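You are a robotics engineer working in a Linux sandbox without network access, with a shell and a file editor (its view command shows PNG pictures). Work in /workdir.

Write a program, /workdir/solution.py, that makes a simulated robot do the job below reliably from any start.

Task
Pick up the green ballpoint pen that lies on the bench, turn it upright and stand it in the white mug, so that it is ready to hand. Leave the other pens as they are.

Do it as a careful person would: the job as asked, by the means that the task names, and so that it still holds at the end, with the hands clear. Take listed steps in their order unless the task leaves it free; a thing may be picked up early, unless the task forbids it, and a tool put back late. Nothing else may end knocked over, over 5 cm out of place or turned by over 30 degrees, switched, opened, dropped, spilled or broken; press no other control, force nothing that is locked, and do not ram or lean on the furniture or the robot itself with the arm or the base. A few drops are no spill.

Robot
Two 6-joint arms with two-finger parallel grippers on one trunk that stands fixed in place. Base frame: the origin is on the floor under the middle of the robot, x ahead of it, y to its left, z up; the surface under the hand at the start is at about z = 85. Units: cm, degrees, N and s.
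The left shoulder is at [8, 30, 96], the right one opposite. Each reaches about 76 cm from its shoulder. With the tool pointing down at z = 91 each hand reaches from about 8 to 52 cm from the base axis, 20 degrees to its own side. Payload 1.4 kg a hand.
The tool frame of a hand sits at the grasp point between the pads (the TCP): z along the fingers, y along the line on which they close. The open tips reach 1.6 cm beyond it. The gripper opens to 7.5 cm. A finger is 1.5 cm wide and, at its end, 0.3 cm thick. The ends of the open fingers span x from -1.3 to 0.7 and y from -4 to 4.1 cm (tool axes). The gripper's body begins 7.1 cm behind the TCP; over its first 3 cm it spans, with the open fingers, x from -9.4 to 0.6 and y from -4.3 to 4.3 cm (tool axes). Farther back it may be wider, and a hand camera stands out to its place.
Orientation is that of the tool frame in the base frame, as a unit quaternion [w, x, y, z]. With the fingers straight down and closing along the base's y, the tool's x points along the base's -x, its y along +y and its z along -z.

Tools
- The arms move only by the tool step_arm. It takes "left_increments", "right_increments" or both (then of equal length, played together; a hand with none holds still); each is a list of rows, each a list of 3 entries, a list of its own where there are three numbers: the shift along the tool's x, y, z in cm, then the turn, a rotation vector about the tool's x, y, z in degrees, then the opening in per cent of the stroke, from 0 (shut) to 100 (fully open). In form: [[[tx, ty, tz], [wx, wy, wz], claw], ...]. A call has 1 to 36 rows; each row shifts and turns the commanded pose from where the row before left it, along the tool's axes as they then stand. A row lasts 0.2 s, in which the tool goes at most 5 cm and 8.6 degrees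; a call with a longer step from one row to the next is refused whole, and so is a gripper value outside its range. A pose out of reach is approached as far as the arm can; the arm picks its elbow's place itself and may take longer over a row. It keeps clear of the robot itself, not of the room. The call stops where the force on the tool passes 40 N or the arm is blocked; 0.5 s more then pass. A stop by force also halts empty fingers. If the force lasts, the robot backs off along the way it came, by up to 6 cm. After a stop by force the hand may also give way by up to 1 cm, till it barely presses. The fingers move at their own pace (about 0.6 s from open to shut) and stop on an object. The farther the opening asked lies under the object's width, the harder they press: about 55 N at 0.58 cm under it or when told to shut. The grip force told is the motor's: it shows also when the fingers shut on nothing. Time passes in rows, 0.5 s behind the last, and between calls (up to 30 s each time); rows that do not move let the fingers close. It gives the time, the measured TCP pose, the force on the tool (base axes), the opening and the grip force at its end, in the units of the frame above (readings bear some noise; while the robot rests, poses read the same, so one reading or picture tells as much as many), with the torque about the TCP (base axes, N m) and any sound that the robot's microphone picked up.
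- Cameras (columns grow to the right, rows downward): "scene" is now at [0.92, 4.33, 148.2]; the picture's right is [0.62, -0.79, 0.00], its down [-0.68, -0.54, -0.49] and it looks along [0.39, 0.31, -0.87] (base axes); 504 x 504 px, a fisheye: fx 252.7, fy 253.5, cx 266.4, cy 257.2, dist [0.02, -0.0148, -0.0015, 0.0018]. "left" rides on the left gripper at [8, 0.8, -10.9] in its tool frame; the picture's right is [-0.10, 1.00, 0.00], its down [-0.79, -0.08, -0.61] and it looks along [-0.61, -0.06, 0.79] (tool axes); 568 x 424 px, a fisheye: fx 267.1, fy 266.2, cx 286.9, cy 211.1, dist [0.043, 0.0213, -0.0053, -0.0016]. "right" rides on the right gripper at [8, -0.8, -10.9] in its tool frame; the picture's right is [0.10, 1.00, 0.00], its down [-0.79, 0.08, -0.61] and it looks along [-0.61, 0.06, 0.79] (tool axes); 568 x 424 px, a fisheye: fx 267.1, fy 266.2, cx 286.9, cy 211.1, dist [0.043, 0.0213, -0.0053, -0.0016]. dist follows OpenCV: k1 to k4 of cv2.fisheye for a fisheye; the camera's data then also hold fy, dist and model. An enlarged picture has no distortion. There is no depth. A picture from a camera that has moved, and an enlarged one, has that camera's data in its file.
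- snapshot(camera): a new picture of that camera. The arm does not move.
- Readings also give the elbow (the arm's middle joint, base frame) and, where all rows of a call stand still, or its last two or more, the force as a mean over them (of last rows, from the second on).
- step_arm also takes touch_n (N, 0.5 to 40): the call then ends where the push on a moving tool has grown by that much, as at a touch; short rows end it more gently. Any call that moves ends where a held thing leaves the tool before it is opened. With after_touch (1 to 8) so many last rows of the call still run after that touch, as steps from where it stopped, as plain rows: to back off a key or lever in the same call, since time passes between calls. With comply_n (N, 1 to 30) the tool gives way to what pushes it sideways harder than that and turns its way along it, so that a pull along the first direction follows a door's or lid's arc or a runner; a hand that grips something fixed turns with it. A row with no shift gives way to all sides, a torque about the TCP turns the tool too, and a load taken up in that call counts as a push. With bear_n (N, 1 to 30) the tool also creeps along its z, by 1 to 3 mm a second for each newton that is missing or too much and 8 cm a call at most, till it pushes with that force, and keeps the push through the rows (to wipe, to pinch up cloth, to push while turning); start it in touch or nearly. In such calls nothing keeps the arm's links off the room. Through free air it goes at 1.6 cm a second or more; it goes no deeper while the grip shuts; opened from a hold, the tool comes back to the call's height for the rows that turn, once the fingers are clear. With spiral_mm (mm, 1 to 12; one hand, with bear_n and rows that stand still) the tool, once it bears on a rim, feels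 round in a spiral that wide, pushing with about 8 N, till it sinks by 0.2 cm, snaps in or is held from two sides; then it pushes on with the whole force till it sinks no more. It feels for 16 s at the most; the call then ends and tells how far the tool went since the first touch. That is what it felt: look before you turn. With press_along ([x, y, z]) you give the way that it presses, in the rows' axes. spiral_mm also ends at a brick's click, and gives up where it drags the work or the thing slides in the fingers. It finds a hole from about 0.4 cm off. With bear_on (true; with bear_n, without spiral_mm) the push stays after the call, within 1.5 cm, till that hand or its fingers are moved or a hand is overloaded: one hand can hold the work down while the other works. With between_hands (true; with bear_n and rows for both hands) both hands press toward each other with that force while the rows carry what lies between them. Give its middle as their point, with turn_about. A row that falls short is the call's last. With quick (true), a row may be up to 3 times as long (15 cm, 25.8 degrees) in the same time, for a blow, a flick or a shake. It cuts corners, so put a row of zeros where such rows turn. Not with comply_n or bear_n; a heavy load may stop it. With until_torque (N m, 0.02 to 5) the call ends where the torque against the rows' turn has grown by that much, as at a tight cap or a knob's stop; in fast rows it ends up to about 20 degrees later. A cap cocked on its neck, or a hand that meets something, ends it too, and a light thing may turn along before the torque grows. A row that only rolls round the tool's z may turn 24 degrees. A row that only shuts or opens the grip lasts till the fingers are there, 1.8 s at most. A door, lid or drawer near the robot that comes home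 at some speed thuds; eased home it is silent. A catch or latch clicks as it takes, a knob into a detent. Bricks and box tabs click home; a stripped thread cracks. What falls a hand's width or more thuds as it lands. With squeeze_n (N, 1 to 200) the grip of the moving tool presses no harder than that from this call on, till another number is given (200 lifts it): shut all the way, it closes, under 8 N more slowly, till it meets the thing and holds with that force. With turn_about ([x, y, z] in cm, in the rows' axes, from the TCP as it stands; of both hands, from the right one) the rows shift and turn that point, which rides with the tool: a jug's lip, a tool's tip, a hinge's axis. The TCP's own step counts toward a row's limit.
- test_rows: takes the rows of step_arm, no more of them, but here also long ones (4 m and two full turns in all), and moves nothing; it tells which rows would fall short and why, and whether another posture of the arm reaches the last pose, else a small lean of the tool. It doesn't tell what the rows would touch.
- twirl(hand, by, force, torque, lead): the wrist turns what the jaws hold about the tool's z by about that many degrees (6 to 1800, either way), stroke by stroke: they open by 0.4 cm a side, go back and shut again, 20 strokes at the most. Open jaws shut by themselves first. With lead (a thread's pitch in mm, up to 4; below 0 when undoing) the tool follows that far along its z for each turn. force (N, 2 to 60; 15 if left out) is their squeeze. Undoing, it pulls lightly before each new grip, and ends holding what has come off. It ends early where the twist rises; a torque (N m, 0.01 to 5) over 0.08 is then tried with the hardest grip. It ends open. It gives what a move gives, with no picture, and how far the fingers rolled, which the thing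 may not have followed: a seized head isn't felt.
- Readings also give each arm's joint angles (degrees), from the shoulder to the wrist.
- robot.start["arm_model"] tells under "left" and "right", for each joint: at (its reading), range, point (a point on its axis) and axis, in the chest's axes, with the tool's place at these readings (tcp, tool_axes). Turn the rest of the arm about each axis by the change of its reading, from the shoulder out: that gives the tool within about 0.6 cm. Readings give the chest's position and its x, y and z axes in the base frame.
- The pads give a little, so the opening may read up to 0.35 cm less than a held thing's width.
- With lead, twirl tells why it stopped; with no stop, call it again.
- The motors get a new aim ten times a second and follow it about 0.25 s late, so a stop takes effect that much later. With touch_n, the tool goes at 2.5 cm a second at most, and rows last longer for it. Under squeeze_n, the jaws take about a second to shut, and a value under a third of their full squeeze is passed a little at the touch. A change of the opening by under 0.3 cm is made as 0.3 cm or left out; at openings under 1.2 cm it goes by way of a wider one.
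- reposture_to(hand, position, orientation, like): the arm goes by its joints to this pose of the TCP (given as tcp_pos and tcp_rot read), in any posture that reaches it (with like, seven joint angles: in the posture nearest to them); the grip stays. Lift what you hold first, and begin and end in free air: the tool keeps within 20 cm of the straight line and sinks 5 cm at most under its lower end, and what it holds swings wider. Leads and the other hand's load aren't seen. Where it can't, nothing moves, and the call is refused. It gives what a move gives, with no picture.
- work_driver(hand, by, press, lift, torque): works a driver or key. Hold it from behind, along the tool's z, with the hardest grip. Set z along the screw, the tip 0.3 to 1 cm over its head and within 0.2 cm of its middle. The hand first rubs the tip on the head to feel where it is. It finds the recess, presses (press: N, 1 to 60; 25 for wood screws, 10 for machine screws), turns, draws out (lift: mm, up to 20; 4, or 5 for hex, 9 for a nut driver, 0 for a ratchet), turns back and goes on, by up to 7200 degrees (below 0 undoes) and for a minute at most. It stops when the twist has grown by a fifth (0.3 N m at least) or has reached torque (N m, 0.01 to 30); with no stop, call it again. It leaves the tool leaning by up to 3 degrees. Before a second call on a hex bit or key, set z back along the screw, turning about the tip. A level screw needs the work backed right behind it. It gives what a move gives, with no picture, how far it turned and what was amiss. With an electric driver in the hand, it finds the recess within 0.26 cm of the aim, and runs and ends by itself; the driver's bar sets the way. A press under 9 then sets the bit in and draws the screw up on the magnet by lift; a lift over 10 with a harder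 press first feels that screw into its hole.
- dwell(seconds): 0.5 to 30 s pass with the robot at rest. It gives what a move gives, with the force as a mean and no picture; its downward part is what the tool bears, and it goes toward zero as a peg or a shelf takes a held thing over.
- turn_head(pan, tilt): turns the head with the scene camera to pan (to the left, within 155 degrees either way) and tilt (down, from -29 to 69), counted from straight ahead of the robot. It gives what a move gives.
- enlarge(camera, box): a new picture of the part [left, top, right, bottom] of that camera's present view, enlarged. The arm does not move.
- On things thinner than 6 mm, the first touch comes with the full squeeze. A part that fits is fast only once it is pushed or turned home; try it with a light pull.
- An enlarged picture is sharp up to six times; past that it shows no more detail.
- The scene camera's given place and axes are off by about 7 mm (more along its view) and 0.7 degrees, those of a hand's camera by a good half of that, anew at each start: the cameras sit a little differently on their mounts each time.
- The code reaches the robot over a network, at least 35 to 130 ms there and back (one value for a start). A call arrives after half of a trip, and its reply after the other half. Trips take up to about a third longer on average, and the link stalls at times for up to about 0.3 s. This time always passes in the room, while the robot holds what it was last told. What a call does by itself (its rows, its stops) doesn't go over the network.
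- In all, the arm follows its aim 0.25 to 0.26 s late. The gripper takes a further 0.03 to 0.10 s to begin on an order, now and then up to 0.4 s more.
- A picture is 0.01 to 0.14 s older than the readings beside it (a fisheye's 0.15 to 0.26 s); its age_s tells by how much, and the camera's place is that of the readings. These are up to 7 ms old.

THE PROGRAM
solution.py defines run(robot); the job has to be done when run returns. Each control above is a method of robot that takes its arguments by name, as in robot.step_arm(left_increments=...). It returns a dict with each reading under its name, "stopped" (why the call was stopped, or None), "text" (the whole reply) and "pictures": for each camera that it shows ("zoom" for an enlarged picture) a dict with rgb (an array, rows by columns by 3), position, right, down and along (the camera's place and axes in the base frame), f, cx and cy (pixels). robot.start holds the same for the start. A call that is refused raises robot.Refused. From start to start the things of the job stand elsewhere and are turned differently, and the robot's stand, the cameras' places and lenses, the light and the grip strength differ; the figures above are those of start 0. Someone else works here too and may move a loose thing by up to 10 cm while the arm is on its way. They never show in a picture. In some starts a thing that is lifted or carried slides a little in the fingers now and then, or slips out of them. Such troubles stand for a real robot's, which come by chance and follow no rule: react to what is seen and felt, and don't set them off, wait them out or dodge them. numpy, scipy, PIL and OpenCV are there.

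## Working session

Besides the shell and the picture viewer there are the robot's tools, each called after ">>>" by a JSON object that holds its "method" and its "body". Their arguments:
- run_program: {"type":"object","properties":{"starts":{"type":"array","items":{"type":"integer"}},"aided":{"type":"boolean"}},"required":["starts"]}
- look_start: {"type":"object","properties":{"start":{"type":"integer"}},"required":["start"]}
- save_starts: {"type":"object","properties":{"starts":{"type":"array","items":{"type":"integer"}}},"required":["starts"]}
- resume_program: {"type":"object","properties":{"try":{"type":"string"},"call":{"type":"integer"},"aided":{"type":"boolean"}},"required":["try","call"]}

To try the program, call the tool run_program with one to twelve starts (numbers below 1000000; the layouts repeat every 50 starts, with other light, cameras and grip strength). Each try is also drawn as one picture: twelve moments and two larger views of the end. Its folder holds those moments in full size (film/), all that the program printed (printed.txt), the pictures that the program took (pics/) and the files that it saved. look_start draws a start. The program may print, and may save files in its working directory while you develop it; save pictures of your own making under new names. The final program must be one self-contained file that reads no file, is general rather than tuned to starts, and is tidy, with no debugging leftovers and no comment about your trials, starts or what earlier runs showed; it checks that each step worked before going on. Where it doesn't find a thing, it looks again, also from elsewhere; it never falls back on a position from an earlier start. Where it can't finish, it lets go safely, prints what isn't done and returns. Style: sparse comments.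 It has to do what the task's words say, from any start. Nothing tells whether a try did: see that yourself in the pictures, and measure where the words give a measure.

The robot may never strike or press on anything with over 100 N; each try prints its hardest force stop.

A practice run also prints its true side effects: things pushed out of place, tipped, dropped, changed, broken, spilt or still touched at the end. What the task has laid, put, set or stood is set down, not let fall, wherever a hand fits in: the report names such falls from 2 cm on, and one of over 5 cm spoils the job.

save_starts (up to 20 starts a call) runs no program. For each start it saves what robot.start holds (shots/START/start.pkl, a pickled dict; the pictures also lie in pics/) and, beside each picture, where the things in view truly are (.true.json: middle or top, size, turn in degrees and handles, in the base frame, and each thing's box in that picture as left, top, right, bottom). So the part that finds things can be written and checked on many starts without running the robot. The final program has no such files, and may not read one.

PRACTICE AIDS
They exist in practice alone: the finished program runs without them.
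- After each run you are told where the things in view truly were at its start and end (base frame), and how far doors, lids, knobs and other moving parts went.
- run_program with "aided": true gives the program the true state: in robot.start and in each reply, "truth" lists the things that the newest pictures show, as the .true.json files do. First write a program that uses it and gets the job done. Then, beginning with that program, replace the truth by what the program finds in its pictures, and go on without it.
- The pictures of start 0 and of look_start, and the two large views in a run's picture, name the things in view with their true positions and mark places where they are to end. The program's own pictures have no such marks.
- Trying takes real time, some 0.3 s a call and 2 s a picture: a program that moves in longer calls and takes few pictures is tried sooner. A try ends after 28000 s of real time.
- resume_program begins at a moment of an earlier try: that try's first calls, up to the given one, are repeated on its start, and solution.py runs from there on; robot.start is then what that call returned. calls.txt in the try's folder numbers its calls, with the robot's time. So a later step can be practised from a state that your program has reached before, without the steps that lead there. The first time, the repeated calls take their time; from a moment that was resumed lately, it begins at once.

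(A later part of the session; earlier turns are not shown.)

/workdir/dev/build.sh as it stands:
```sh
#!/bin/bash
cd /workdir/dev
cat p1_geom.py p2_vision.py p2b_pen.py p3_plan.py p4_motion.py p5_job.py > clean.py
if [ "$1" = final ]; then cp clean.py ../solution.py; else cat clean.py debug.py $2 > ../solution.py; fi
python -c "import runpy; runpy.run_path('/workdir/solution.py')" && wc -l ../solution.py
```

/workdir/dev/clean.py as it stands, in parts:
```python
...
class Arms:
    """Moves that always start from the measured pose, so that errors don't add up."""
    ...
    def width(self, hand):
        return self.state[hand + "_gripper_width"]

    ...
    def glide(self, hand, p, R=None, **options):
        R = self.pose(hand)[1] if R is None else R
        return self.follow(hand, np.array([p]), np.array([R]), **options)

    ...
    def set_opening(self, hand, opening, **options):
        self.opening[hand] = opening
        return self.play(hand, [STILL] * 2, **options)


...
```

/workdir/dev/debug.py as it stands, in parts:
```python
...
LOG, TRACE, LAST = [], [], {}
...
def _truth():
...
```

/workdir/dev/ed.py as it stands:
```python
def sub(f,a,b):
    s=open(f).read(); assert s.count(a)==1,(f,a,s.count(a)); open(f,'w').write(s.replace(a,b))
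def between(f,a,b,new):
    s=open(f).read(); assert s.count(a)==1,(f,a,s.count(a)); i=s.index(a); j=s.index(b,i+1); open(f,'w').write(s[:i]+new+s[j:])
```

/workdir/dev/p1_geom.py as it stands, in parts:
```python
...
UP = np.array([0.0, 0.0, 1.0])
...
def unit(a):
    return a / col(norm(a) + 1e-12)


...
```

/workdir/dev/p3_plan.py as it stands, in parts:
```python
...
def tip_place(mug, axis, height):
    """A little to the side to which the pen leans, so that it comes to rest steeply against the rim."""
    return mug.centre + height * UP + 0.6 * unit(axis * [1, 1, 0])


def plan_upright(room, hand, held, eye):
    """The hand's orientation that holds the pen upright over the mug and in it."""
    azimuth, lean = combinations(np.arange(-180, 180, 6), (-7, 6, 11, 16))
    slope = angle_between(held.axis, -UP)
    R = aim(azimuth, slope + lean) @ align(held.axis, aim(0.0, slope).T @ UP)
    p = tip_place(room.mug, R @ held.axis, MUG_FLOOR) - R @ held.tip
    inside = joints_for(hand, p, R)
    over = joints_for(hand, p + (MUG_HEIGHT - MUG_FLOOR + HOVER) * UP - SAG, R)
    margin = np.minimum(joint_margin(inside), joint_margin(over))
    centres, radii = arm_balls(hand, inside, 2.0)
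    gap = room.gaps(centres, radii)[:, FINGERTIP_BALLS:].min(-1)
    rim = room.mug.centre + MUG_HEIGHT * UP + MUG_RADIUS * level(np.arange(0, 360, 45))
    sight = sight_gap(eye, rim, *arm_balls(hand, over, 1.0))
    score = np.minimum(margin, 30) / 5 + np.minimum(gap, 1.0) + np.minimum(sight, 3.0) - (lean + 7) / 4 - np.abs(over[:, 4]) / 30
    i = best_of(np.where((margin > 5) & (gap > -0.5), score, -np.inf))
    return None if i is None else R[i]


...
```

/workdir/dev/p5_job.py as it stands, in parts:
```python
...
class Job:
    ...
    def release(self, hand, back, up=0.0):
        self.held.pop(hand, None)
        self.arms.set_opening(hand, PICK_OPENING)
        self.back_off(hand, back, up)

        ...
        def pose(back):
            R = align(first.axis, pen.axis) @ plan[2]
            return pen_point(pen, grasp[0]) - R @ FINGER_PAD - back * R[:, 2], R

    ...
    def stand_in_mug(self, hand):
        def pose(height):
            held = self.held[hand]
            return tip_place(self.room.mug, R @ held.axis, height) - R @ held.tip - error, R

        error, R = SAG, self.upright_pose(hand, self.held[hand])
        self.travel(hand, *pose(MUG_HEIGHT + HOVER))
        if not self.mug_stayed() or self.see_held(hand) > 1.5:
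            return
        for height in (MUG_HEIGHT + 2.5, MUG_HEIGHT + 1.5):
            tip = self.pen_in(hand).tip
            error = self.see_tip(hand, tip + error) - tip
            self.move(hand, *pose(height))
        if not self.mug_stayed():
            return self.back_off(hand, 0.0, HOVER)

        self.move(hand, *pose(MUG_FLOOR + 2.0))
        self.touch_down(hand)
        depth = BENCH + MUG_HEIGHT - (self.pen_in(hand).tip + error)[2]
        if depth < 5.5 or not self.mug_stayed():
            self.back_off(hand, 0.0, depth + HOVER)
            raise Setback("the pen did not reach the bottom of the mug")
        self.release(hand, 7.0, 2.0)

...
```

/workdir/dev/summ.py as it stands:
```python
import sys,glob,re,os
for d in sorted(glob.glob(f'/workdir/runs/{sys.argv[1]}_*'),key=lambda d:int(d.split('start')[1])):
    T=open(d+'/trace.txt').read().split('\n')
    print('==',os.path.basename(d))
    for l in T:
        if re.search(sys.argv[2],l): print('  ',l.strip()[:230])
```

View /workdir/runs/013_start23/film.png

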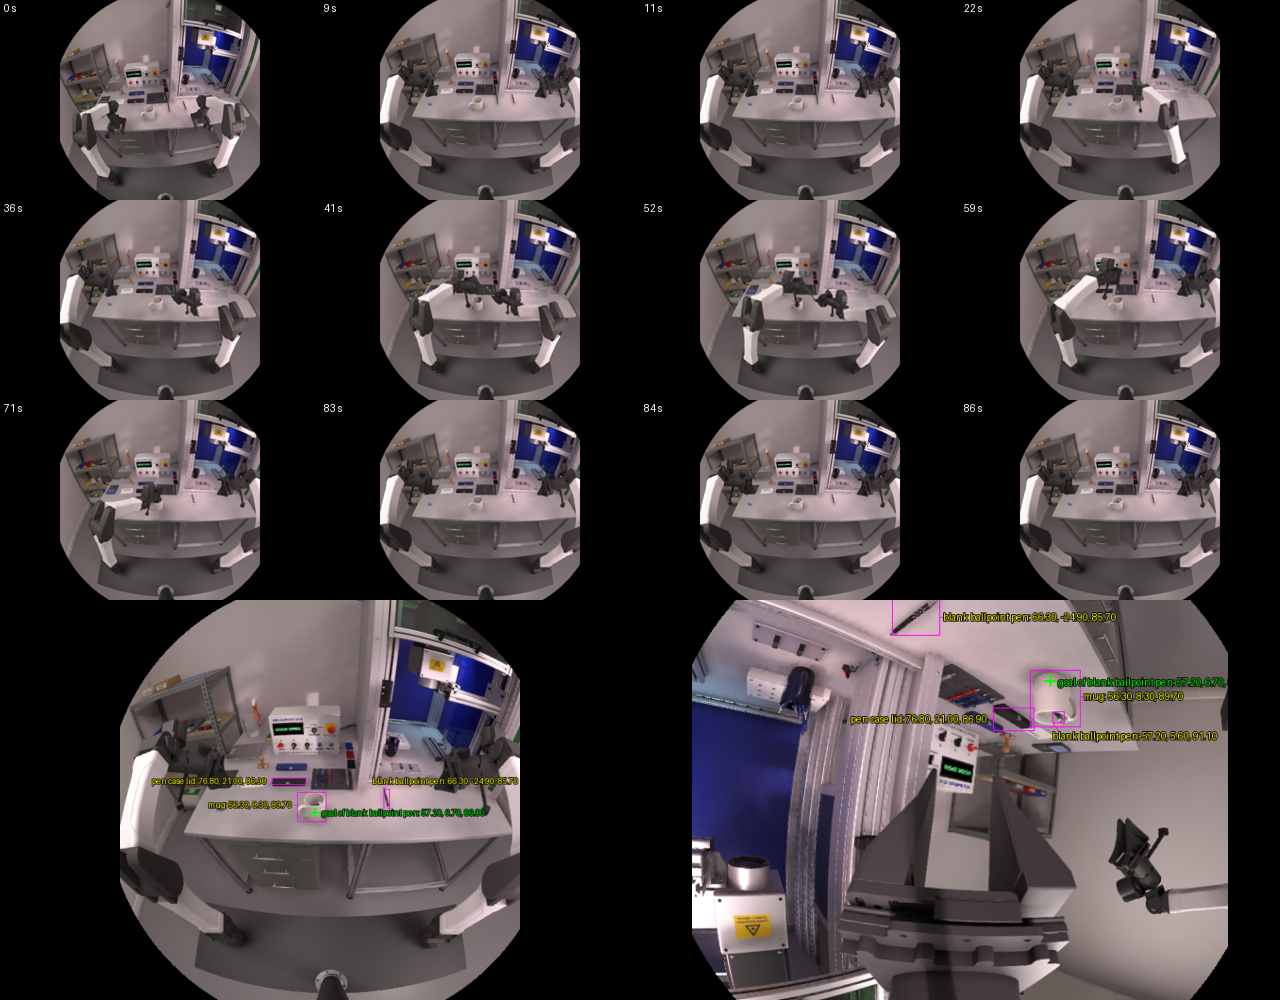

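```bash
cd /workdir/dev; sed -n '64,76p' ../runs/013_start23/calls.txt | cut -c1-200; cat > exp3.py <<'E'


def run(robot):
    arms = Arms(robot)
    def show(tag):
        LAST["truth"] = robot.snapshot(camera="right")["truth"]
        t = _truth()
        c, a = t["pen"]
        if a is None:
            LAST["truth"] = robot.snapshot(camera="left")["truth"]
            c, a = _truth()["pen"]
        print(tag, "c", c - t["mug"][0], "axis", a, "tip", None if a is None else c - 6.35 * a - t["mug"][0], arms.pose("left")[0], arms.width("left"))
    arms.opening["left"] = 0
    show("start")
    arms.set_opening("left", 3.4); show("open")
    for i in range(3):
        p, R = arms.pose("left")
        arms.glide("left", p - 2.3 * R[:, 2] + 0.7 * UP, R); show("back")
E
./build.sh dbg exp3.py
```

```text
64 66.8 s step_arm
65 68.2 s step_arm
66 68.9 s step_arm
67 71.5 s step_arm
68 74.0 s step_arm
69 74.1 s enlarge
70 75.3 s step_arm
71 77.7 s step_arm
72 79.0 s step_arm
73 79.9 s step_arm
74 82.9 s step_arm
75 83.9 s turn_head
76 84.0 s snapshot
1329 ../solution.py
```

>>> {"method": "resume_program", "body": {"try": "013_start23", "call": 69, "aided": true}}

```text
start 23: the program ran to its end; ended at 80 s after 10 calls; force stops 0; side effects: none; picture: runs/014_start23/film.png
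truly, at the start (base frame, cm): blank ballpoint pen middle [65.6, -10.1, 85.8], turned 85.0 degrees; mug middle [56.3, 8.3, 89.7], turned 119.0 degrees; blank ballpoint pen middle [66.3, -24.9, 85.7], turned -90.0 degrees; pen case lid middle [76.8, 21.0, 86.9], turned to -0.0 degrees (shut 0.0, open 100.0); pen case middle [77.0, 21.0, 85.8], turned -90.0 degrees; index card middle [78.0, 40.0, 85.1], turned -86.0 degrees; top drawer unit drawer middle [72.0, 32.0, 58.8], slid to 0.0 (shut 0.0, open 45.5)
truly, at the end (base frame, cm): blank ballpoint pen middle [56.1, 4.9, 91.6], turned 121.0 degrees; mug middle [56.3, 8.3, 89.7], turned 118.0 degrees; pen button middle [53.6, 4.1, 98.0], slid to -0.0 (shut 0.0, open 0.5); pen case lid middle [76.8, 21.0, 86.9], turned to -0.0 degrees (shut 0.0, open 100.0); pen case middle [77.0, 21.0, 85.8], turned -90.0 degrees; blank ballpoint pen middle [79.9, 7.6, 86.2], turned -90.0 degrees; blank ballpoint pen middle [79.9, 4.6, 86.2], turned -90.0 degrees; blank ballpoint pen middle [79.9, 1.4, 86.2], turned 90.0 degrees; pen tray middle [80.5, 0.0, 85.5], turned -90.0 degrees; blank ballpoint pen middle [79.9, -7.4, 86.2], turned -90.0 degrees; blank ballpoint pen middle [66.3, -24.9, 85.7], turned -90.0 degrees; pen case lid middle [88.8, 21.5, 86.9], turned to -0.0 degrees (shut 0.0, open 100.0); pen case middle [89.0, 21.5, 85.8], turned -90.0 degrees; index card middle [78.0, 40.0, 85.1], turned -86.0 degrees
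truly, parts that move: pen case lid turns from 0 (shut) to 100 (open) degrees: -0 at the start, -0 to -0 on the way, -0 at the end; top drawer unit drawer slides from 0 (shut) to 455 (open) mm: 0 at the start, 0 to 0 on the way, 0 at the end; pen case lid turns from 0 (shut) to 100 (open) degrees: -0 at the start, -0 to -0 on the way, -0 at the end; emergency stop slides from 0 (shut) to 8 (open) mm: 0 at the start, 0 to 0 on the way, 0 at the end; start button slides from 0 (shut) to 5 (open) mm: -0 at the start, -0 to -0 on the way, -0 at the end; pen case lid turns from 0 (shut) to 100 (open) degrees: -0 at the start, -0 to -0 on the way, -0 at the end; program dial turns from -50 (shut) to 50 (open) degrees: 0 at the start, 0 to 0 on the way, 0 at the end; pen button slides from 0 (shut) to 5 (open) mm: -0 at the start, -0 to -0 on the way, -0 at the end
start c [ 0.98 -1.44  7.  ] axis [-0.01 -0.01  1.  ] tip [ 1.07 -1.35  0.65] [57.49  5.78 95.78] 1.25
open c [ 0.68 -2.14  6.9 ] axis [-0.06 -0.15  0.99] tip [ 1.05 -1.22  0.63] [57.28  5.79 95.39] 3.35
back c [-0.09 -2.22  6.8 ] axis [-0.17 -0.17  0.97] tip [ 1.01 -1.12  0.64] [55.57  6.66 95.39] 3.35
back c [-1.09 -1.72  6.6 ] axis [-0.36 -0.12  0.93] tip [ 1.2  -0.99  0.72] [53.76  7.56 97.27] 3.35
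back c [-1.09 -1.72  6.6 ] axis [-0.36 -0.12  0.93] tip [ 1.2  -0.99  0.72] [51.85  8.42 99.13] 3.35
```

```bash
cd /workdir/dev; python - <<'E'
from ed import *
sub('p5_job.py','self.release(hand, 7.0, 2.0)','self.release(hand, 0.0, 7.0)')
sub('p3_plan.py','0.6 * unit(axis * [1, 1, 0])','0.25 * unit(axis * [1, 1, 0])')
sub('p3_plan.py','(-7, 6, 11, 16))','(-9, -4, 6, 11, 16))')
sub('p3_plan.py','(lean + 7) / 4','lean / 4')
E
./build.sh
```

```text
1311 ../solution.py
```

>>> {"method": "run_program", "body": {"starts": [29,30,32,33,35,36,37,38,39,40,41,42], "aided": true}}

```text
start 29: the program ran to its end; ended at 79 s after 76 calls; force stops 0; side effects: none; picture: runs/015_start29/film.png
truly, at the start (base frame, cm): blank ballpoint pen middle [65.6, -5.1, 85.8], turned 85.0 degrees; mug middle [52.8, 23.8, 89.7], turned -110.0 degrees; blank ballpoint pen middle [66.3, -19.9, 85.7], turned -90.0 degrees; pen case lid middle [76.8, 26.0, 86.9], turned to -0.0 degrees (shut 0.0, open 100.0); pen case middle [77.0, 26.0, 85.8], turned -90.0 degrees; index card middle [78.0, 45.0, 85.1], turned -86.0 degrees; top drawer unit drawer middle [72.0, 37.0, 58.8], slid to 0.0 (shut 0.0, open 45.5); blank ballpoint pen middle [79.9, 12.6, 86.2], turned -90.0 degrees
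truly, at the end (base frame, cm): blank ballpoint pen middle [55.9, 24.9, 91.9], turned 86.0 degrees; mug middle [52.8, 23.8, 89.7], turned -110.0 degrees; pen button middle [57.3, 25.0, 98.6], slid to -0.0 (shut 0.0, open 0.5); blank ballpoint pen middle [66.3, -19.9, 85.7], turned -90.0 degrees; pen case lid middle [76.8, 26.0, 86.9], turned to -0.0 degrees (shut 0.0, open 100.0)
truly, parts that move: pen case lid turns from 0 (shut) to 100 (open) degrees: -0 at the start, -0 to -0 on the way, -0 at the end; top drawer unit drawer slides from 0 (shut) to 455 (open) mm: 0 at the start, 0 to 0 on the way, 0 at the end; pen button slides from 0 (shut) to 5 (open) mm: -0 at the start, -0 to -0 on the way, -0 at the end; pen case lid turns from 0 (shut) to 100 (open) degrees: -0 at the start, -0 to -0 on the way, -0 at the end; emergency stop slides from 0 (shut) to 8 (open) mm: 0 at the start, 0 to 0 on the way, 0 at the end; start button slides from 0 (shut) to 5 (open) mm: -0 at the start, -0 to -0 on the way, -0 at the end; pen case lid turns from 0 (shut) to 100 (open) degrees: -0 at the start, -0 to -0 on the way, -0 at the end; program dial turns from -50 (shut) to 50 (open) degrees: 0 at the start, 0 to 0 on the way, 0 at the end
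The green pen stands in the white mug.

start 30: the program ran to its end; ended at 87 s after 80 calls; force stops 0; side effects: none; picture: runs/015_start30/film.png
truly, at the start (base frame, cm): blank ballpoint pen middle [60.6, -10.1, 85.8], turned 85.0 degrees; mug middle [51.4, 8.9, 89.7], turned 43.0 degrees; blank ballpoint pen middle [61.3, -24.9, 85.7], turned -90.0 degrees; pen case lid middle [71.8, 21.0, 86.9], turned to -0.0 degrees (shut 0.0, open 100.0); pen case middle [72.0, 21.0, 85.8], turned -90.0 degrees; index card middle [73.0, 40.0, 85.1], turned -86.0 degrees; top drawer unit drawer middle [67.0, 32.0, 58.8], slid to 0.0 (shut 0.0, open 45.5); blank ballpoint pen middle [74.9, 7.6, 86.2], turned -90.0 degrees; blank ballpoint pen middle [74.9, -7.4, 86.2], turned -90.0 degrees; blank ballpoint pen middle [74.9, 4.6, 86.2], turned -90.0 degrees; ink pad middle [76.0, 58.0, 85.8], turned -90.0 degrees; pen case lid middle [83.8, 21.5, 86.9], turned to -0.0 degrees (shut 0.0, open 100.0); pen case middle [84.0, 21.5, 85.8], turned -90.0 degrees
truly, at the end (base frame, cm): blank ballpoint pen middle [51.9, 5.8, 91.8], turned 62.0 degrees; mug middle [51.5, 8.4, 89.7], turned 42.0 degrees; pen button middle [53.4, 4.5, 98.4], slid to -0.0 (shut 0.0, open 0.5); blank ballpoint pen middle [61.3, -24.9, 85.7], turned -90.0 degrees; pen case lid middle [71.8, 21.0, 86.9], turned to -0.0 degrees (shut 0.0, open 100.0); pen case middle [72.0, 21.0, 85.8], turned -90.0 degrees; index card middle [73.0, 40.0, 85.1], turned -86.0 degrees
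truly, parts that move: pen case lid turns from 0 (shut) to 100 (open) degrees: -0 at the start, -0 to -0 on the way, -0 at the end; top drawer unit drawer slides from 0 (shut) to 455 (open) mm: 0 at the start, 0 to 0 on the way, 0 at the end; pen case lid turns from 0 (shut) to 100 (open) degrees: -0 at the start, -0 to -0 on the way, -0 at the end; pen case lid turns from 0 (shut) to 100 (open) degrees: -0 at the start, -0 to -0 on the way, -0 at the end; pen button slides from 0 (shut) to 5 (open) mm: -0 at the start, -0 to -0 on the way, -0 at the end; emergency stop slides from 0 (shut) to 8 (open) mm: 0 at the start, 0 to 0 on the way, 0 at the end; start button slides from 0 (shut) to 5 (open) mm: -0 at the start, -0 to -0 on the way, -0 at the end; program dial turns from -50 (shut) to 50 (open) degrees: 0 at the start, 0 to 0 on the way, 0 at the end
The green pen stands in the white mug.

start 32: the program ran to its end; ended at 86 s after 82 calls; force stops 0; side effects: none; picture: runs/015_start32/film.png
truly, at the start (base frame, cm): blank ballpoint pen middle [60.6, -10.1, 85.8], turned 85.0 degrees; mug middle [48.3, 19.4, 89.7], turned 79.0 degrees; blank ballpoint pen middle [61.3, -24.9, 85.7], turned -90.0 degrees; pen case lid middle [71.8, 21.0, 86.9], turned to -0.0 degrees (shut 0.0, open 100.0); pen case middle [72.0, 21.0, 85.8], turned -90.0 degrees; index card middle [73.0, 40.0, 85.1], turned -86.0 degrees; top drawer unit drawer middle [67.0, 32.0, 58.8], slid to 0.0 (shut 0.0, open 45.5); blank ballpoint pen middle [74.9, 7.6, 86.2], turned -90.0 degrees; blank ballpoint pen middle [74.9, -7.4, 86.2], turned -90.0 degrees; blank ballpoint pen middle [74.9, 4.6, 86.2], turned -90.0 degrees; ink pad middle [76.0, 58.0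, 85.8], turned -90.0 degrees; pen case lid middle [83.8, 21.5, 86.9], turned to -0.0 degrees (shut 0.0, open 100.0); pen case middle [84.0, 21.5, 85.8], turned -90.0 degrees
truly, at the end (base frame, cm): blank ballpoint pen middle [50.0, 16.4, 91.8], turned 70.0 degrees; mug middle [48.3, 19.4, 89.7], turned 79.0 degrees; pen button middle [51.8, 15.9, 98.4], slid to -0.0 (shut 0.0, open 0.5); blank ballpoint pen middle [61.3, -24.9, 85.7], turned -90.0 degrees; pen case lid middle [71.8, 21.0, 86.9], turned to -0.0 degrees (shut 0.0, open 100.0); pen case middle [72.0, 21.0, 85.8], turned -90.0 degrees; index card middle [73.0, 40.0, 85.1], turned -86.0 degrees
truly, parts that move: pen case lid turns from 0 (shut) to 100 (open) degrees: -0 at the start, -0 to -0 on the way, -0 at the end; top drawer unit drawer slides from 0 (shut) to 455 (open) mm: 0 at the start, 0 to 0 on the way, 0 at the end; pen case lid turns from 0 (shut) to 100 (open) degrees: -0 at the start, -0 to -0 on the way, -0 at the end; pen case lid turns from 0 (shut) to 100 (open) degrees: -0 at the start, -0 to -0 on the way, -0 at the end; pen button slides from 0 (shut) to 5 (open) mm: -0 at the start, -0 to -0 on the way, -0 at the end; emergency stop slides from 0 (shut) to 8 (open) mm: 0 at the start, 0 to 0 on the way, 0 at the end; start button slides from 0 (shut) to 5 (open) mm: -0 at the start, -0 to -0 on the way, -0 at the end; program dial turns from -50 (shut) to 50 (open) degrees: 0 at the start, 0 to 0 on the way, 0 at the end
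The green pen stands in the white mug.

start 33: the program ran to its end; ended at 85 s after 77 calls; force stops 0; side effects: none; picture: runs/015_start33/film.png
truly, at the start (base frame, cm): blank ballpoint pen middle [55.6, -5.1, 85.8], turned 85.0 degrees; mug middle [52.7, 8.1, 89.7], turned -46.0 degrees; blank ballpoint pen middle [56.3, -19.9, 85.7], turned -90.0 degrees; pen button middle [63.2, -19.9, 85.5], slid to -0.0 (shut 0.0, open 0.5); pen case lid middle [66.8, 26.0, 86.9], turned to -0.0 degrees (shut 0.0, open 100.0); pen case middle [67.0, 26.0, 85.8], turned -90.0 degrees; blank ballpoint pen middle [69.9, 12.6, 86.2], turned -90.0 degrees; blank ballpoint pen middle [69.9, 9.6, 86.2], turned -90.0 degrees; top drawer unit drawer middle [62.0, 37.0, 58.8], slid to 0.0 (shut 0.0, open 45.5); blank ballpoint pen middle [69.9, 6.4, 86.2], turned 90.0 degrees; pen case lid middle [78.8, 26.5, 86.9], turned to -0.0 degrees (shut 0.0, open 100.0); pen case middle [79.0, 26.5, 85.8], turned -90.0 degrees; pen tray middle [70.5, 5.0, 85.5], turned -90.0 degrees; blank ballpoint pen middle [69.9, -2.4, 86.2], turned -90.0 degrees; rubber stamp middle [81.0, 43.0, 88.9], turned -80.0 degrees; ink pad middle [71.0, 63.0, 85.8], turned -90.0 degrees
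truly, at the end (base frame, cm): blank ballpoint pen middle [53.6, 8.2, 91.9], turned 66.0 degrees; mug middle [52.7, 8.1, 89.7], turned -46.0 degrees; pen button middle [55.4, 8.2, 98.5], slid to -0.0 (shut 0.0, open 0.5); blank ballpoint pen middle [56.3, -19.9, 85.7], turned -90.0 degrees; pen case lid middle [66.8, 26.0, 86.9], turned to -0.0 degrees (shut 0.0, open 100.0); pen case middle [67.0, 26.0, 85.8], turned -90.0 degrees; index card middle [68.0, 45.0, 85.1], turned -86.0 degrees; blank ballpoint pen middle [69.9, 12.6, 86.2], turned -90.0 degrees
truly, parts that move: pen button slides from 0 (shut) to 5 (open) mm: -0 at the start, -0 to -0 on the way, -0 at the end; pen case lid turns from 0 (shut) to 100 (open) degrees: -0 at the start, -0 to -0 on the way, -0 at the end; top drawer unit drawer slides from 0 (shut) to 455 (open) mm: 0 at the start, 0 to 0 on the way, 0 at the end; pen case lid turns from 0 (shut) to 100 (open) degrees: -0 at the start, -0 to -0 on the way, -0 at the end; pen case lid turns from 0 (shut) to 100 (open) degrees: -0 at the start, -0 to -0 on the way, -0 at the end; emergency stop slides from 0 (shut) to 8 (open) mm: 0 at the start, 0 to 0 on the way, 0 at the end; start button slides from 0 (shut) to 5 (open) mm: -0 at the start, -0 to -0 on the way, -0 at the end; program dial turns from -50 (shut) to 50 (open) degrees: 0 at the start, 0 to 0 on the way, 0 at the end
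The green pen stands in the white mug.

start 35: the program ran to its end; ended at 94 s after 85 calls; force stops 0; side effects: none; picture: runs/015_start35/film.png
truly, at the start (base frame, cm): blank ballpoint pen middle [65.6, -10.1, 85.8], turned 85.0 degrees; mug middle [61.3, 5.4, 89.7], turned 95.0 degrees; blank ballpoint pen middle [66.3, -24.9, 85.7], turned -90.0 degrees; pen case lid middle [76.8, 21.0, 86.9], turned to -0.0 degrees (shut 0.0, open 100.0); pen case middle [77.0, 21.0, 85.8], turned -90.0 degrees; index card middle [78.0, 40.0, 85.1], turned -86.0 degrees; top drawer unit drawer middle [72.0, 32.0, 58.8], slid to 0.0 (shut 0.0, open 45.5)
truly, at the end (base frame, cm): blank ballpoint pen middle [59.6, 3.8, 91.6], turned 56.0 degrees; mug middle [61.3, 5.4, 89.7], turned 95.0 degrees; pen button middle [57.3, 5.0, 98.0], slid to -0.0 (shut 0.0, open 0.5); blank ballpoint pen middle [66.3, -24.9, 85.7], turned -90.0 degrees; pen case lid middle [76.8, 21.0, 86.9], turned to -0.0 degrees (shut 0.0, open 100.0)
truly, parts that move: pen case lid turns from 0 (shut) to 100 (open) degrees: -0 at the start, -0 to -0 on the way, -0 at the end; top drawer unit drawer slides from 0 (shut) to 455 (open) mm: 0 at the start, 0 to 0 on the way, 0 at the end; pen button slides from 0 (shut) to 5 (open) mm: -0 at the start, -0 to -0 on the way, -0 at the end; pen case lid turns from 0 (shut) to 100 (open) degrees: -0 at the start, -0 to -0 on the way, -0 at the end; emergency stop slides from 0 (shut) to 8 (open) mm: 0 at the start, 0 to 0 on the way, 0 at the end; start button slides from 0 (shut) to 5 (open) mm: -0 at the start, -0 to -0 on the way, -0 at the end; pen case lid turns from 0 (shut) to 100 (open) degrees: -0 at the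 start, -0 to -0 on the way, -0 at the end; reset button slides from 0 (shut) to 5 (open) mm: -0 at the start, -0 to -0 on the way, -0 at the end
The green pen stands in the white mug.

start 36: the program ran to its end; ended at 86 s after 87 calls; force stops 0; side effects: none; picture: runs/015_start36/film.png
truly, at the start (base frame, cm): blank ballpoint pen middle [55.6, -10.1, 85.8], turned 85.0 degrees; mug middle [43.0, 12.4, 89.7], turned -10.0 degrees; blank ballpoint pen middle [56.3, -24.9, 85.7], turned -90.0 degrees; pen button middle [63.2, -24.9, 85.5], slid to -0.0 (shut 0.0, open 0.5); pen case lid middle [66.8, 21.0, 86.9], turned to -0.0 degrees (shut 0.0, open 100.0); pen case middle [67.0, 21.0, 85.8], turned -90.0 degrees; index card middle [68.0, 40.0, 85.1], turned -86.0 degrees; top drawer unit drawer middle [62.0, 32.0, 58.8], slid to 0.0 (shut 0.0, open 45.5); blank ballpoint pen middle [69.9, -7.4, 86.2], turned -90.0 degrees; blank ballpoint pen middle [69.9, 7.6, 86.2], turned -90.0 degrees; pen case lid middle [78.8, 21.5, 86.9], turned to -0.0 degrees (shut 0.0, open 100.0); blank ballpoint pen middle [69.9, 4.6, 86.2], turned -90.0 degrees; pen case middle [79.0, 21.5, 85.8], turned -90.0 degrees; ink pad middle [71.0, 58.0, 85.8], turned -90.0 degrees; rubber stamp middle [81.0, 38.0, 88.9], turned -80.0 degrees; blank ballpoint pen middle [69.9, 1.4, 86.2], turned 90.0 degrees
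truly, at the end (base frame, cm): blank ballpoint pen middle [43.1, 11.8, 91.8], turned 74.0 degrees; mug middle [42.9, 12.4, 89.7], turned -10.0 degrees; pen button middle [45.1, 11.5, 98.4], slid to -0.0 (shut 0.0, open 0.5); blank ballpoint pen middle [56.3, -24.9, 85.7], turned -90.0 degrees; pen case lid middle [66.8, 21.0, 86.9], turned to -0.0 degrees (shut 0.0, open 100.0); pen case middle [67.0, 21.0, 85.8], turned -90.0 degrees; index card middle [68.0, 40.0, 85.1], turned -86.0 degrees
truly, parts that move: pen button slides from 0 (shut) to 5 (open) mm: -0 at the start, -0 to -0 on the way, -0 at the end; pen case lid turns from 0 (shut) to 100 (open) degrees: -0 at the start, -0 to -0 on the way, -0 at the end; top drawer unit drawer slides from 0 (shut) to 455 (open) mm: 0 at the start, 0 to 0 on the way, 0 at the end; pen case lid turns from 0 (shut) to 100 (open) degrees: -0 at the start, -0 to -0 on the way, -0 at the end; pen case lid turns from 0 (shut) to 100 (open) degrees: -0 at the start, -0 to -0 on the way, -0 at the end; emergency stop slides from 0 (shut) to 8 (open) mm: 0 at the start, 0 to 0 on the way, 0 at the end; start button slides from 0 (shut) to 5 (open) mm: -0 at the start, -0 to -0 on the way, -0 at the end; reset button slides from 0 (shut) to 5 (open) mm: -0 at the start, -0 to -0 on the way, -0 at the end
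The green pen stands in the white mug.

start 37: the program ran to its end; ended at 96 s after 88 calls; force stops 0; side effects: none; picture: runs/015_start37/film.png
truly, at the start (base frame, cm): blank ballpoint pen middle [65.6, -5.1, 85.8], turned 85.0 degrees; mug middle [58.1, 12.2, 89.7], turned -156.0 degrees; blank ballpoint pen middle [66.3, -19.9, 85.7], turned -90.0 degrees; pen case lid middle [76.8, 26.0, 86.9], turned to -0.0 degrees (shut 0.0, open 100.0); pen case middle [77.0, 26.0, 85.8], turned -90.0 degrees; index card middle [78.0, 45.0, 85.1], turned -86.0 degrees; top drawer unit drawer middle [72.0, 37.0, 58.8], slid to 0.0 (shut 0.0, open 45.5); blank ballpoint pen middle [79.9, 12.6, 86.2], turned -90.0 degrees
truly, at the end (base frame, cm): blank ballpoint pen middle [62.1, 12.8, 91.8], turned 59.0 degrees; mug middle [58.3, 12.2, 89.7], turned -154.0 degrees; pen button middle [64.2, 13.1, 98.4], slid to -0.0 (shut 0.0, open 0.5); blank ballpoint pen middle [66.3, -19.9, 85.7], turned -90.0 degrees; pen case lid middle [76.8, 26.0, 86.9], turned to -0.0 degrees (shut 0.0, open 100.0); pen case middle [77.0, 26.0, 85.8], turned -90.0 degrees
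truly, parts that move: pen case lid turns from 0 (shut) to 100 (open) degrees: -0 at the start, -0 to -0 on the way, -0 at the end; top drawer unit drawer slides from 0 (shut) to 455 (open) mm: 0 at the start, 0 to 0 on the way, 0 at the end; pen button slides from 0 (shut) to 5 (open) mm: -0 at the start, -0 to -0 on the way, -0 at the end; pen case lid turns from 0 (shut) to 100 (open) degrees: -0 at the start, -0 to -0 on the way, -0 at the end; emergency stop slides from 0 (shut) to 8 (open) mm: 0 at the start, 0 to 0 on the way, 0 at the end; start button slides from 0 (shut) to 5 (open) mm: -0 at the start, -0 to -0 on the way, -0 at the end; pen case lid turns from 0 (shut) to 100 (open) degrees: -0 at the start, -0 to -0 on the way, -0 at the end; program dial turns from -50 (shut) to 50 (open) degrees: 0 at the start, 0 to 0 on the way, 0 at the end
The green pen stands in the white mug.

start 38: the program ran to its end; ended at 81 s after 76 calls; force stops 0; side effects: none; picture: runs/015_start38/film.png
truly, at the start (base frame, cm): blank ballpoint pen middle [55.6, -10.1, 85.8], turned 85.0 degrees; mug middle [44.0, 4.0, 89.7], turned 26.0 degrees; blank ballpoint pen middle [56.3, -24.9, 85.7], turned -90.0 degrees; pen case lid middle [66.8, 21.0, 86.9], turned to -0.0 degrees (shut 0.0, open 100.0); pen case middle [67.0, 21.0, 85.8], turned -90.0 degrees; index card middle [68.0, 40.0, 85.1], turned -86.0 degrees; top drawer unit drawer middle [62.0, 32.0, 58.8], slid to 0.0 (shut 0.0, open 45.5); blank ballpoint pen middle [69.9, -7.4, 86.2], turned -90.0 degrees; blank ballpoint pen middle [69.9, 7.6, 86.2], turned -90.0 degrees; blank ballpoint pen middle [69.9, 4.6, 86.2], turned -90.0 degrees; pen case lid middle [78.8, 21.5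, 86.9], turned to -0.0 degrees (shut 0.0, open 100.0); pen case middle [79.0, 21.5, 85.8], turned -90.0 degrees; ink pad middle [71.0, 58.0, 85.8], turned -90.0 degrees; blank ballpoint pen middle [69.9, 1.4, 86.2], turned 90.0 degrees; rubber stamp middle [81.0, 38.0, 88.9], turned -80.0 degrees; pen tray middle [70.5, 0.0, 85.5], turned -90.0 degrees
truly, at the end (base frame, cm): blank ballpoint pen middle [44.2, 1.5, 91.9], turned 62.0 degrees; mug middle [44.0, 4.0, 89.7], turned 26.0 degrees; blank ballpoint pen middle [56.3, -24.9, 85.7], turned -90.0 degrees; pen button middle [45.3, 0.6, 98.6], slid to -0.0 (shut 0.0, open 0.5); pen case lid middle [66.8, 21.0, 86.9], turned to -0.0 degrees (shut 0.0, open 100.0); pen case middle [67.0, 21.0, 85.8], turned -90.0 degrees; index card middle [68.0, 40.0, 85.1], turned -86.0 degrees
truly, parts that move: pen case lid turns from 0 (shut) to 100 (open) degrees: -0 at the start, -0 to -0 on the way, -0 at the end; top drawer unit drawer slides from 0 (shut) to 455 (open) mm: 0 at the start, 0 to 0 on the way, 0 at the end; pen case lid turns from 0 (shut) to 100 (open) degrees: -0 at the start, -0 to -0 on the way, -0 at the end; pen case lid turns from 0 (shut) to 100 (open) degrees: -0 at the start, -0 to -0 on the way, -0 at the end; pen button slides from 0 (shut) to 5 (open) mm: -0 at the start, -0 to -0 on the way, -0 at the end; emergency stop slides from 0 (shut) to 8 (open) mm: 0 at the start, 0 to 0 on the way, 0 at the end; start button slides from 0 (shut) to 5 (open) mm: -0 at the start, -0 to -0 on the way, -0 at the end; program dial turns from -50 (shut) to 50 (open) degrees: 0 at the start, 0 to 0 on the way, 0 at the end
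The green pen stands in the white mug.

start 39: the program ran to its end; ended at 90 s after 80 calls; force stops 0; side effects: none; picture: runs/015_start39/film.png
truly, at the start (base frame, cm): blank ballpoint pen middle [65.6, -10.1, 85.8], turned 85.0 degrees; mug middle [56.9, 11.1, 89.7], turned 100.0 degrees; blank ballpoint pen middle [66.3, -24.9, 85.7], turned -90.0 degrees; pen case lid middle [76.8, 21.0, 86.9], turned to -0.0 degrees (shut 0.0, open 100.0); pen case middle [77.0, 21.0, 85.8], turned -90.0 degrees; index card middle [78.0, 40.0, 85.1], turned -86.0 degrees; top drawer unit drawer middle [72.0, 32.0, 58.8], slid to 0.0 (shut 0.0, open 45.5)
truly, at the end (base frame, cm): blank ballpoint pen middle [59.2, 8.4, 91.9], turned -3.0 degrees; mug middle [56.9, 11.1, 89.7], turned 100.0 degrees; pen button middle [60.8, 7.5, 98.6], slid to -0.0 (shut 0.0, open 0.5); blank ballpoint pen middle [66.3, -24.9, 85.7], turned -90.0 degrees; pen case lid middle [76.8, 21.0, 86.9], turned to -0.0 degrees (shut 0.0, open 100.0)
truly, parts that move: pen case lid turns from 0 (shut) to 100 (open) degrees: -0 at the start, -0 to -0 on the way, -0 at the end; top drawer unit drawer slides from 0 (shut) to 455 (open) mm: 0 at the start, 0 to 0 on the way, 0 at the end; pen button slides from 0 (shut) to 5 (open) mm: -0 at the start, -0 to -0 on the way, -0 at the end; pen case lid turns from 0 (shut) to 100 (open) degrees: -0 at the start, -0 to -0 on the way, -0 at the end; emergency stop slides from 0 (shut) to 8 (open) mm: 0 at the start, 0 to 0 on the way, 0 at the end; start button slides from 0 (shut) to 5 (open) mm: -0 at the start, -0 to -0 on the way, -0 at the end; pen case lid turns from 0 (shut) to 100 (open) degrees: -0 at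 the start, -0 to -0 on the way, -0 at the end; program dial turns from -50 (shut) to 50 (open) degrees: 0 at the start, 0 to 0 on the way, 0 at the end
The green pen stands in the white mug.

start 40: the program ran to its end; ended at 88 s after 80 calls; force stops 0; side effects: none; picture: runs/015_start40/film.png
truly, at the start (base frame, cm): blank ballpoint pen middle [60.6, -10.1, 85.8], turned 85.0 degrees; mug middle [59.5, 13.0, 89.7], turned -175.0 degrees; blank ballpoint pen middle [61.3, -24.9, 85.7], turned -90.0 degrees; pen case lid middle [71.8, 21.0, 86.9], turned to -0.0 degrees (shut 0.0, open 100.0); pen case middle [72.0, 21.0, 85.8], turned -90.0 degrees; index card middle [73.0, 40.0, 85.1], turned -86.0 degrees; top drawer unit drawer middle [67.0, 32.0, 58.8], slid to 0.0 (shut 0.0, open 45.5); blank ballpoint pen middle [74.9, 7.6, 86.2], turned -90.0 degrees; blank ballpoint pen middle [74.9, -7.4, 86.2], turned -90.0 degrees; blank ballpoint pen middle [74.9, 4.6, 86.2], turned -90.0 degrees; ink pad middle [76.0, 58.0, 85.8], turned -90.0 degrees; pen case lid middle [83.8, 21.5, 86.9], turned to -0.0 degrees (shut 0.0, open 100.0)
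truly, at the end (base frame, cm): blank ballpoint pen middle [62.5, 11.1, 91.8], turned 58.0 degrees; mug middle [59.5, 13.0, 89.7], turned -175.0 degrees; pen button middle [63.0, 9.6, 98.5], slid to -0.0 (shut 0.0, open 0.5); blank ballpoint pen middle [61.3, -24.9, 85.7], turned -90.0 degrees; pen case lid middle [71.8, 21.0, 86.9], turned to -0.0 degrees (shut 0.0, open 100.0); pen case middle [72.0, 21.0, 85.8], turned -90.0 degrees; index card middle [73.0, 40.0, 85.1], turned -86.0 degrees
truly, parts that move: pen case lid turns from 0 (shut) to 100 (open) degrees: -0 at the start, -0 to -0 on the way, -0 at the end; top drawer unit drawer slides from 0 (shut) to 455 (open) mm: 0 at the start, 0 to 0 on the way, 0 at the end; pen case lid turns from 0 (shut) to 100 (open) degrees: -0 at the start, -0 to -0 on the way, -0 at the end; pen case lid turns from 0 (shut) to 100 (open) degrees: -0 at the start, -0 to -0 on the way, -0 at the end; pen button slides from 0 (shut) to 5 (open) mm: -0 at the start, -0 to -0 on the way, -0 at the end; emergency stop slides from 0 (shut) to 8 (open) mm: 0 at the start, 0 to 0 on the way, 0 at the end; start button slides from 0 (shut) to 5 (open) mm: -0 at the start, -0 to -0 on the way, -0 at the end; program dial turns from -50 (shut) to 50 (open) degrees: 0 at the start, 0 to 0 on the way, 0 at the end
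The green pen stands in the white mug.

start 41: the program ran to its end; ended at 84 s after 81 calls; force stops 0; side effects: none; picture: runs/015_start41/film.png
truly, at the start (base frame, cm): blank ballpoint pen middle [60.6, -5.1, 85.8], turned 85.0 degrees; mug middle [54.7, 26.0, 89.7], turned 93.0 degrees; blank ballpoint pen middle [61.3, -19.9, 85.7], turned -90.0 degrees; pen case lid middle [71.8, 26.0, 86.9], turned to -0.0 degrees (shut 0.0, open 100.0); pen case middle [72.0, 26.0, 85.8], turned -90.0 degrees; index card middle [73.0, 45.0, 85.1], turned -86.0 degrees; blank ballpoint pen middle [74.9, 12.6, 86.2], turned -90.0 degrees; top drawer unit drawer middle [67.0, 37.0, 58.8], slid to 0.0 (shut 0.0, open 45.5); blank ballpoint pen middle [74.9, 9.6, 86.2], turned -90.0 degrees; blank ballpoint pen middle [74.9, 6.4, 86.2], turned 90.0 degrees; pen tray middle [75.5, 5.0, 85.5], turned -90.0 degrees; pen case lid middle [83.8, 26.5, 86.9], turned to -0.0 degrees (shut 0.0, open 100.0); pen case middle [84.0, 26.5, 85.8], turned -90.0 degrees
truly, at the end (base frame, cm): blank ballpoint pen middle [56.9, 23.6, 91.8], turned 80.0 degrees; mug middle [54.7, 26.0, 89.7], turned 93.0 degrees; pen button middle [59.0, 23.4, 98.3], slid to -0.0 (shut 0.0, open 0.5); blank ballpoint pen middle [61.3, -19.9, 85.7], turned -90.0 degrees; pen case lid middle [71.8, 26.0, 86.9], turned to -0.0 degrees (shut 0.0, open 100.0); pen case middle [72.0, 26.0, 85.8], turned -90.0 degrees; index card middle [73.0, 45.0, 85.1], turned -86.0 degrees
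truly, parts that move: pen case lid turns from 0 (shut) to 100 (open) degrees: -0 at the start, -0 to -0 on the way, -0 at the end; top drawer unit drawer slides from 0 (shut) to 455 (open) mm: 0 at the start, 0 to 0 on the way, 0 at the end; pen case lid turns from 0 (shut) to 100 (open) degrees: -0 at the start, -0 to -0 on the way, -0 at the end; pen case lid turns from 0 (shut) to 100 (open) degrees: -0 at the start, -0 to -0 on the way, -0 at the end; pen button slides from 0 (shut) to 5 (open) mm: -0 at the start, -0 to -0 on the way, -0 at the end; emergency stop slides from 0 (shut) to 8 (open) mm: 0 at the start, 0 to 0 on the way, 0 at the end; start button slides from 0 (shut) to 5 (open) mm: -0 at the start, -0 to -0 on the way, -0 at the end; program dial turns from -50 (shut) to 50 (open) degrees: 0 at the start, 0 to 0 on the way, 0 at the end
The green pen stands in the white mug.

start 42: the program ran to its end; ended at 91 s after 83 calls; force stops 0; side effects: none; picture: runs/015_start42/film.png
truly, at the start (base frame, cm): blank ballpoint pen middle [60.6, -10.1, 85.8], turned 85.0 degrees; mug middle [48.3, 10.6, 89.7], turned -43.0 degrees; blank ballpoint pen middle [61.3, -24.9, 85.7], turned -90.0 degrees; pen case lid middle [71.8, 21.0, 86.9], turned to -0.0 degrees (shut 0.0, open 100.0); pen case middle [72.0, 21.0, 85.8], turned -90.0 degrees; index card middle [73.0, 40.0, 85.1], turned -86.0 degrees; top drawer unit drawer middle [67.0, 32.0, 58.8], slid to 0.0 (shut 0.0, open 45.5); blank ballpoint pen middle [74.9, -7.4, 86.2], turned -90.0 degrees; blank ballpoint pen middle [74.9, 7.6, 86.2], turned -90.0 degrees; blank ballpoint pen middle [74.9, 4.6, 86.2], turned -90.0 degrees; ink pad middle [76.0, 58.0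, 85.8], turned -90.0 degrees; pen case lid middle [83.8, 21.5, 86.9], turned to -0.0 degrees (shut 0.0, open 100.0)
truly, at the end (base frame, cm): blank ballpoint pen middle [49.3, 11.9, 91.9], turned 152.0 degrees; mug middle [48.3, 10.6, 89.7], turned -43.0 degrees; pen button middle [50.6, 12.3, 98.6], slid to -0.0 (shut 0.0, open 0.5); blank ballpoint pen middle [61.3, -24.9, 85.7], turned -90.0 degrees; pen case lid middle [71.8, 21.0, 86.9], turned to -0.0 degrees (shut 0.0, open 100.0); pen case middle [72.0, 21.0, 85.8], turned -90.0 degrees; index card middle [73.0, 40.0, 85.1], turned -86.0 degrees
truly, parts that move: pen case lid turns from 0 (shut) to 100 (open) degrees: -0 at the start, -0 to -0 on the way, -0 at the end; top drawer unit drawer slides from 0 (shut) to 455 (open) mm: 0 at the start, 0 to 0 on the way, 0 at the end; pen case lid turns from 0 (shut) to 100 (open) degrees: -0 at the start, -0 to -0 on the way, -0 at the end; pen case lid turns from 0 (shut) to 100 (open) degrees: -0 at the start, -0 to -0 on the way, -0 at the end; pen button slides from 0 (shut) to 5 (open) mm: -0 at the start, -0 to -0 on the way, -0 at the end; emergency stop slides from 0 (shut) to 8 (open) mm: 0 at the start, 0 to 0 on the way, 0 at the end; start button slides from 0 (shut) to 5 (open) mm: -0 at the start, -0 to -0 on the way, -0 at the end; program dial turns from -50 (shut) to 50 (open) degrees: 0 at the start, 0 to 0 on the way, 0 at the end
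The green pen stands in the white mug.
```

```bash
cd /workdir/dev; python summ.py 015 '! |STOPPED|SOUND|locate' | tr '\n' ' '
```

```text
== 015_start29 == 015_start30 == 015_start32 == 015_start33 == 015_start35 == 015_start36 == 015_start37 == 015_start38 == 015_start39 == 015_start40 == 015_start41 == 015_start42 
```

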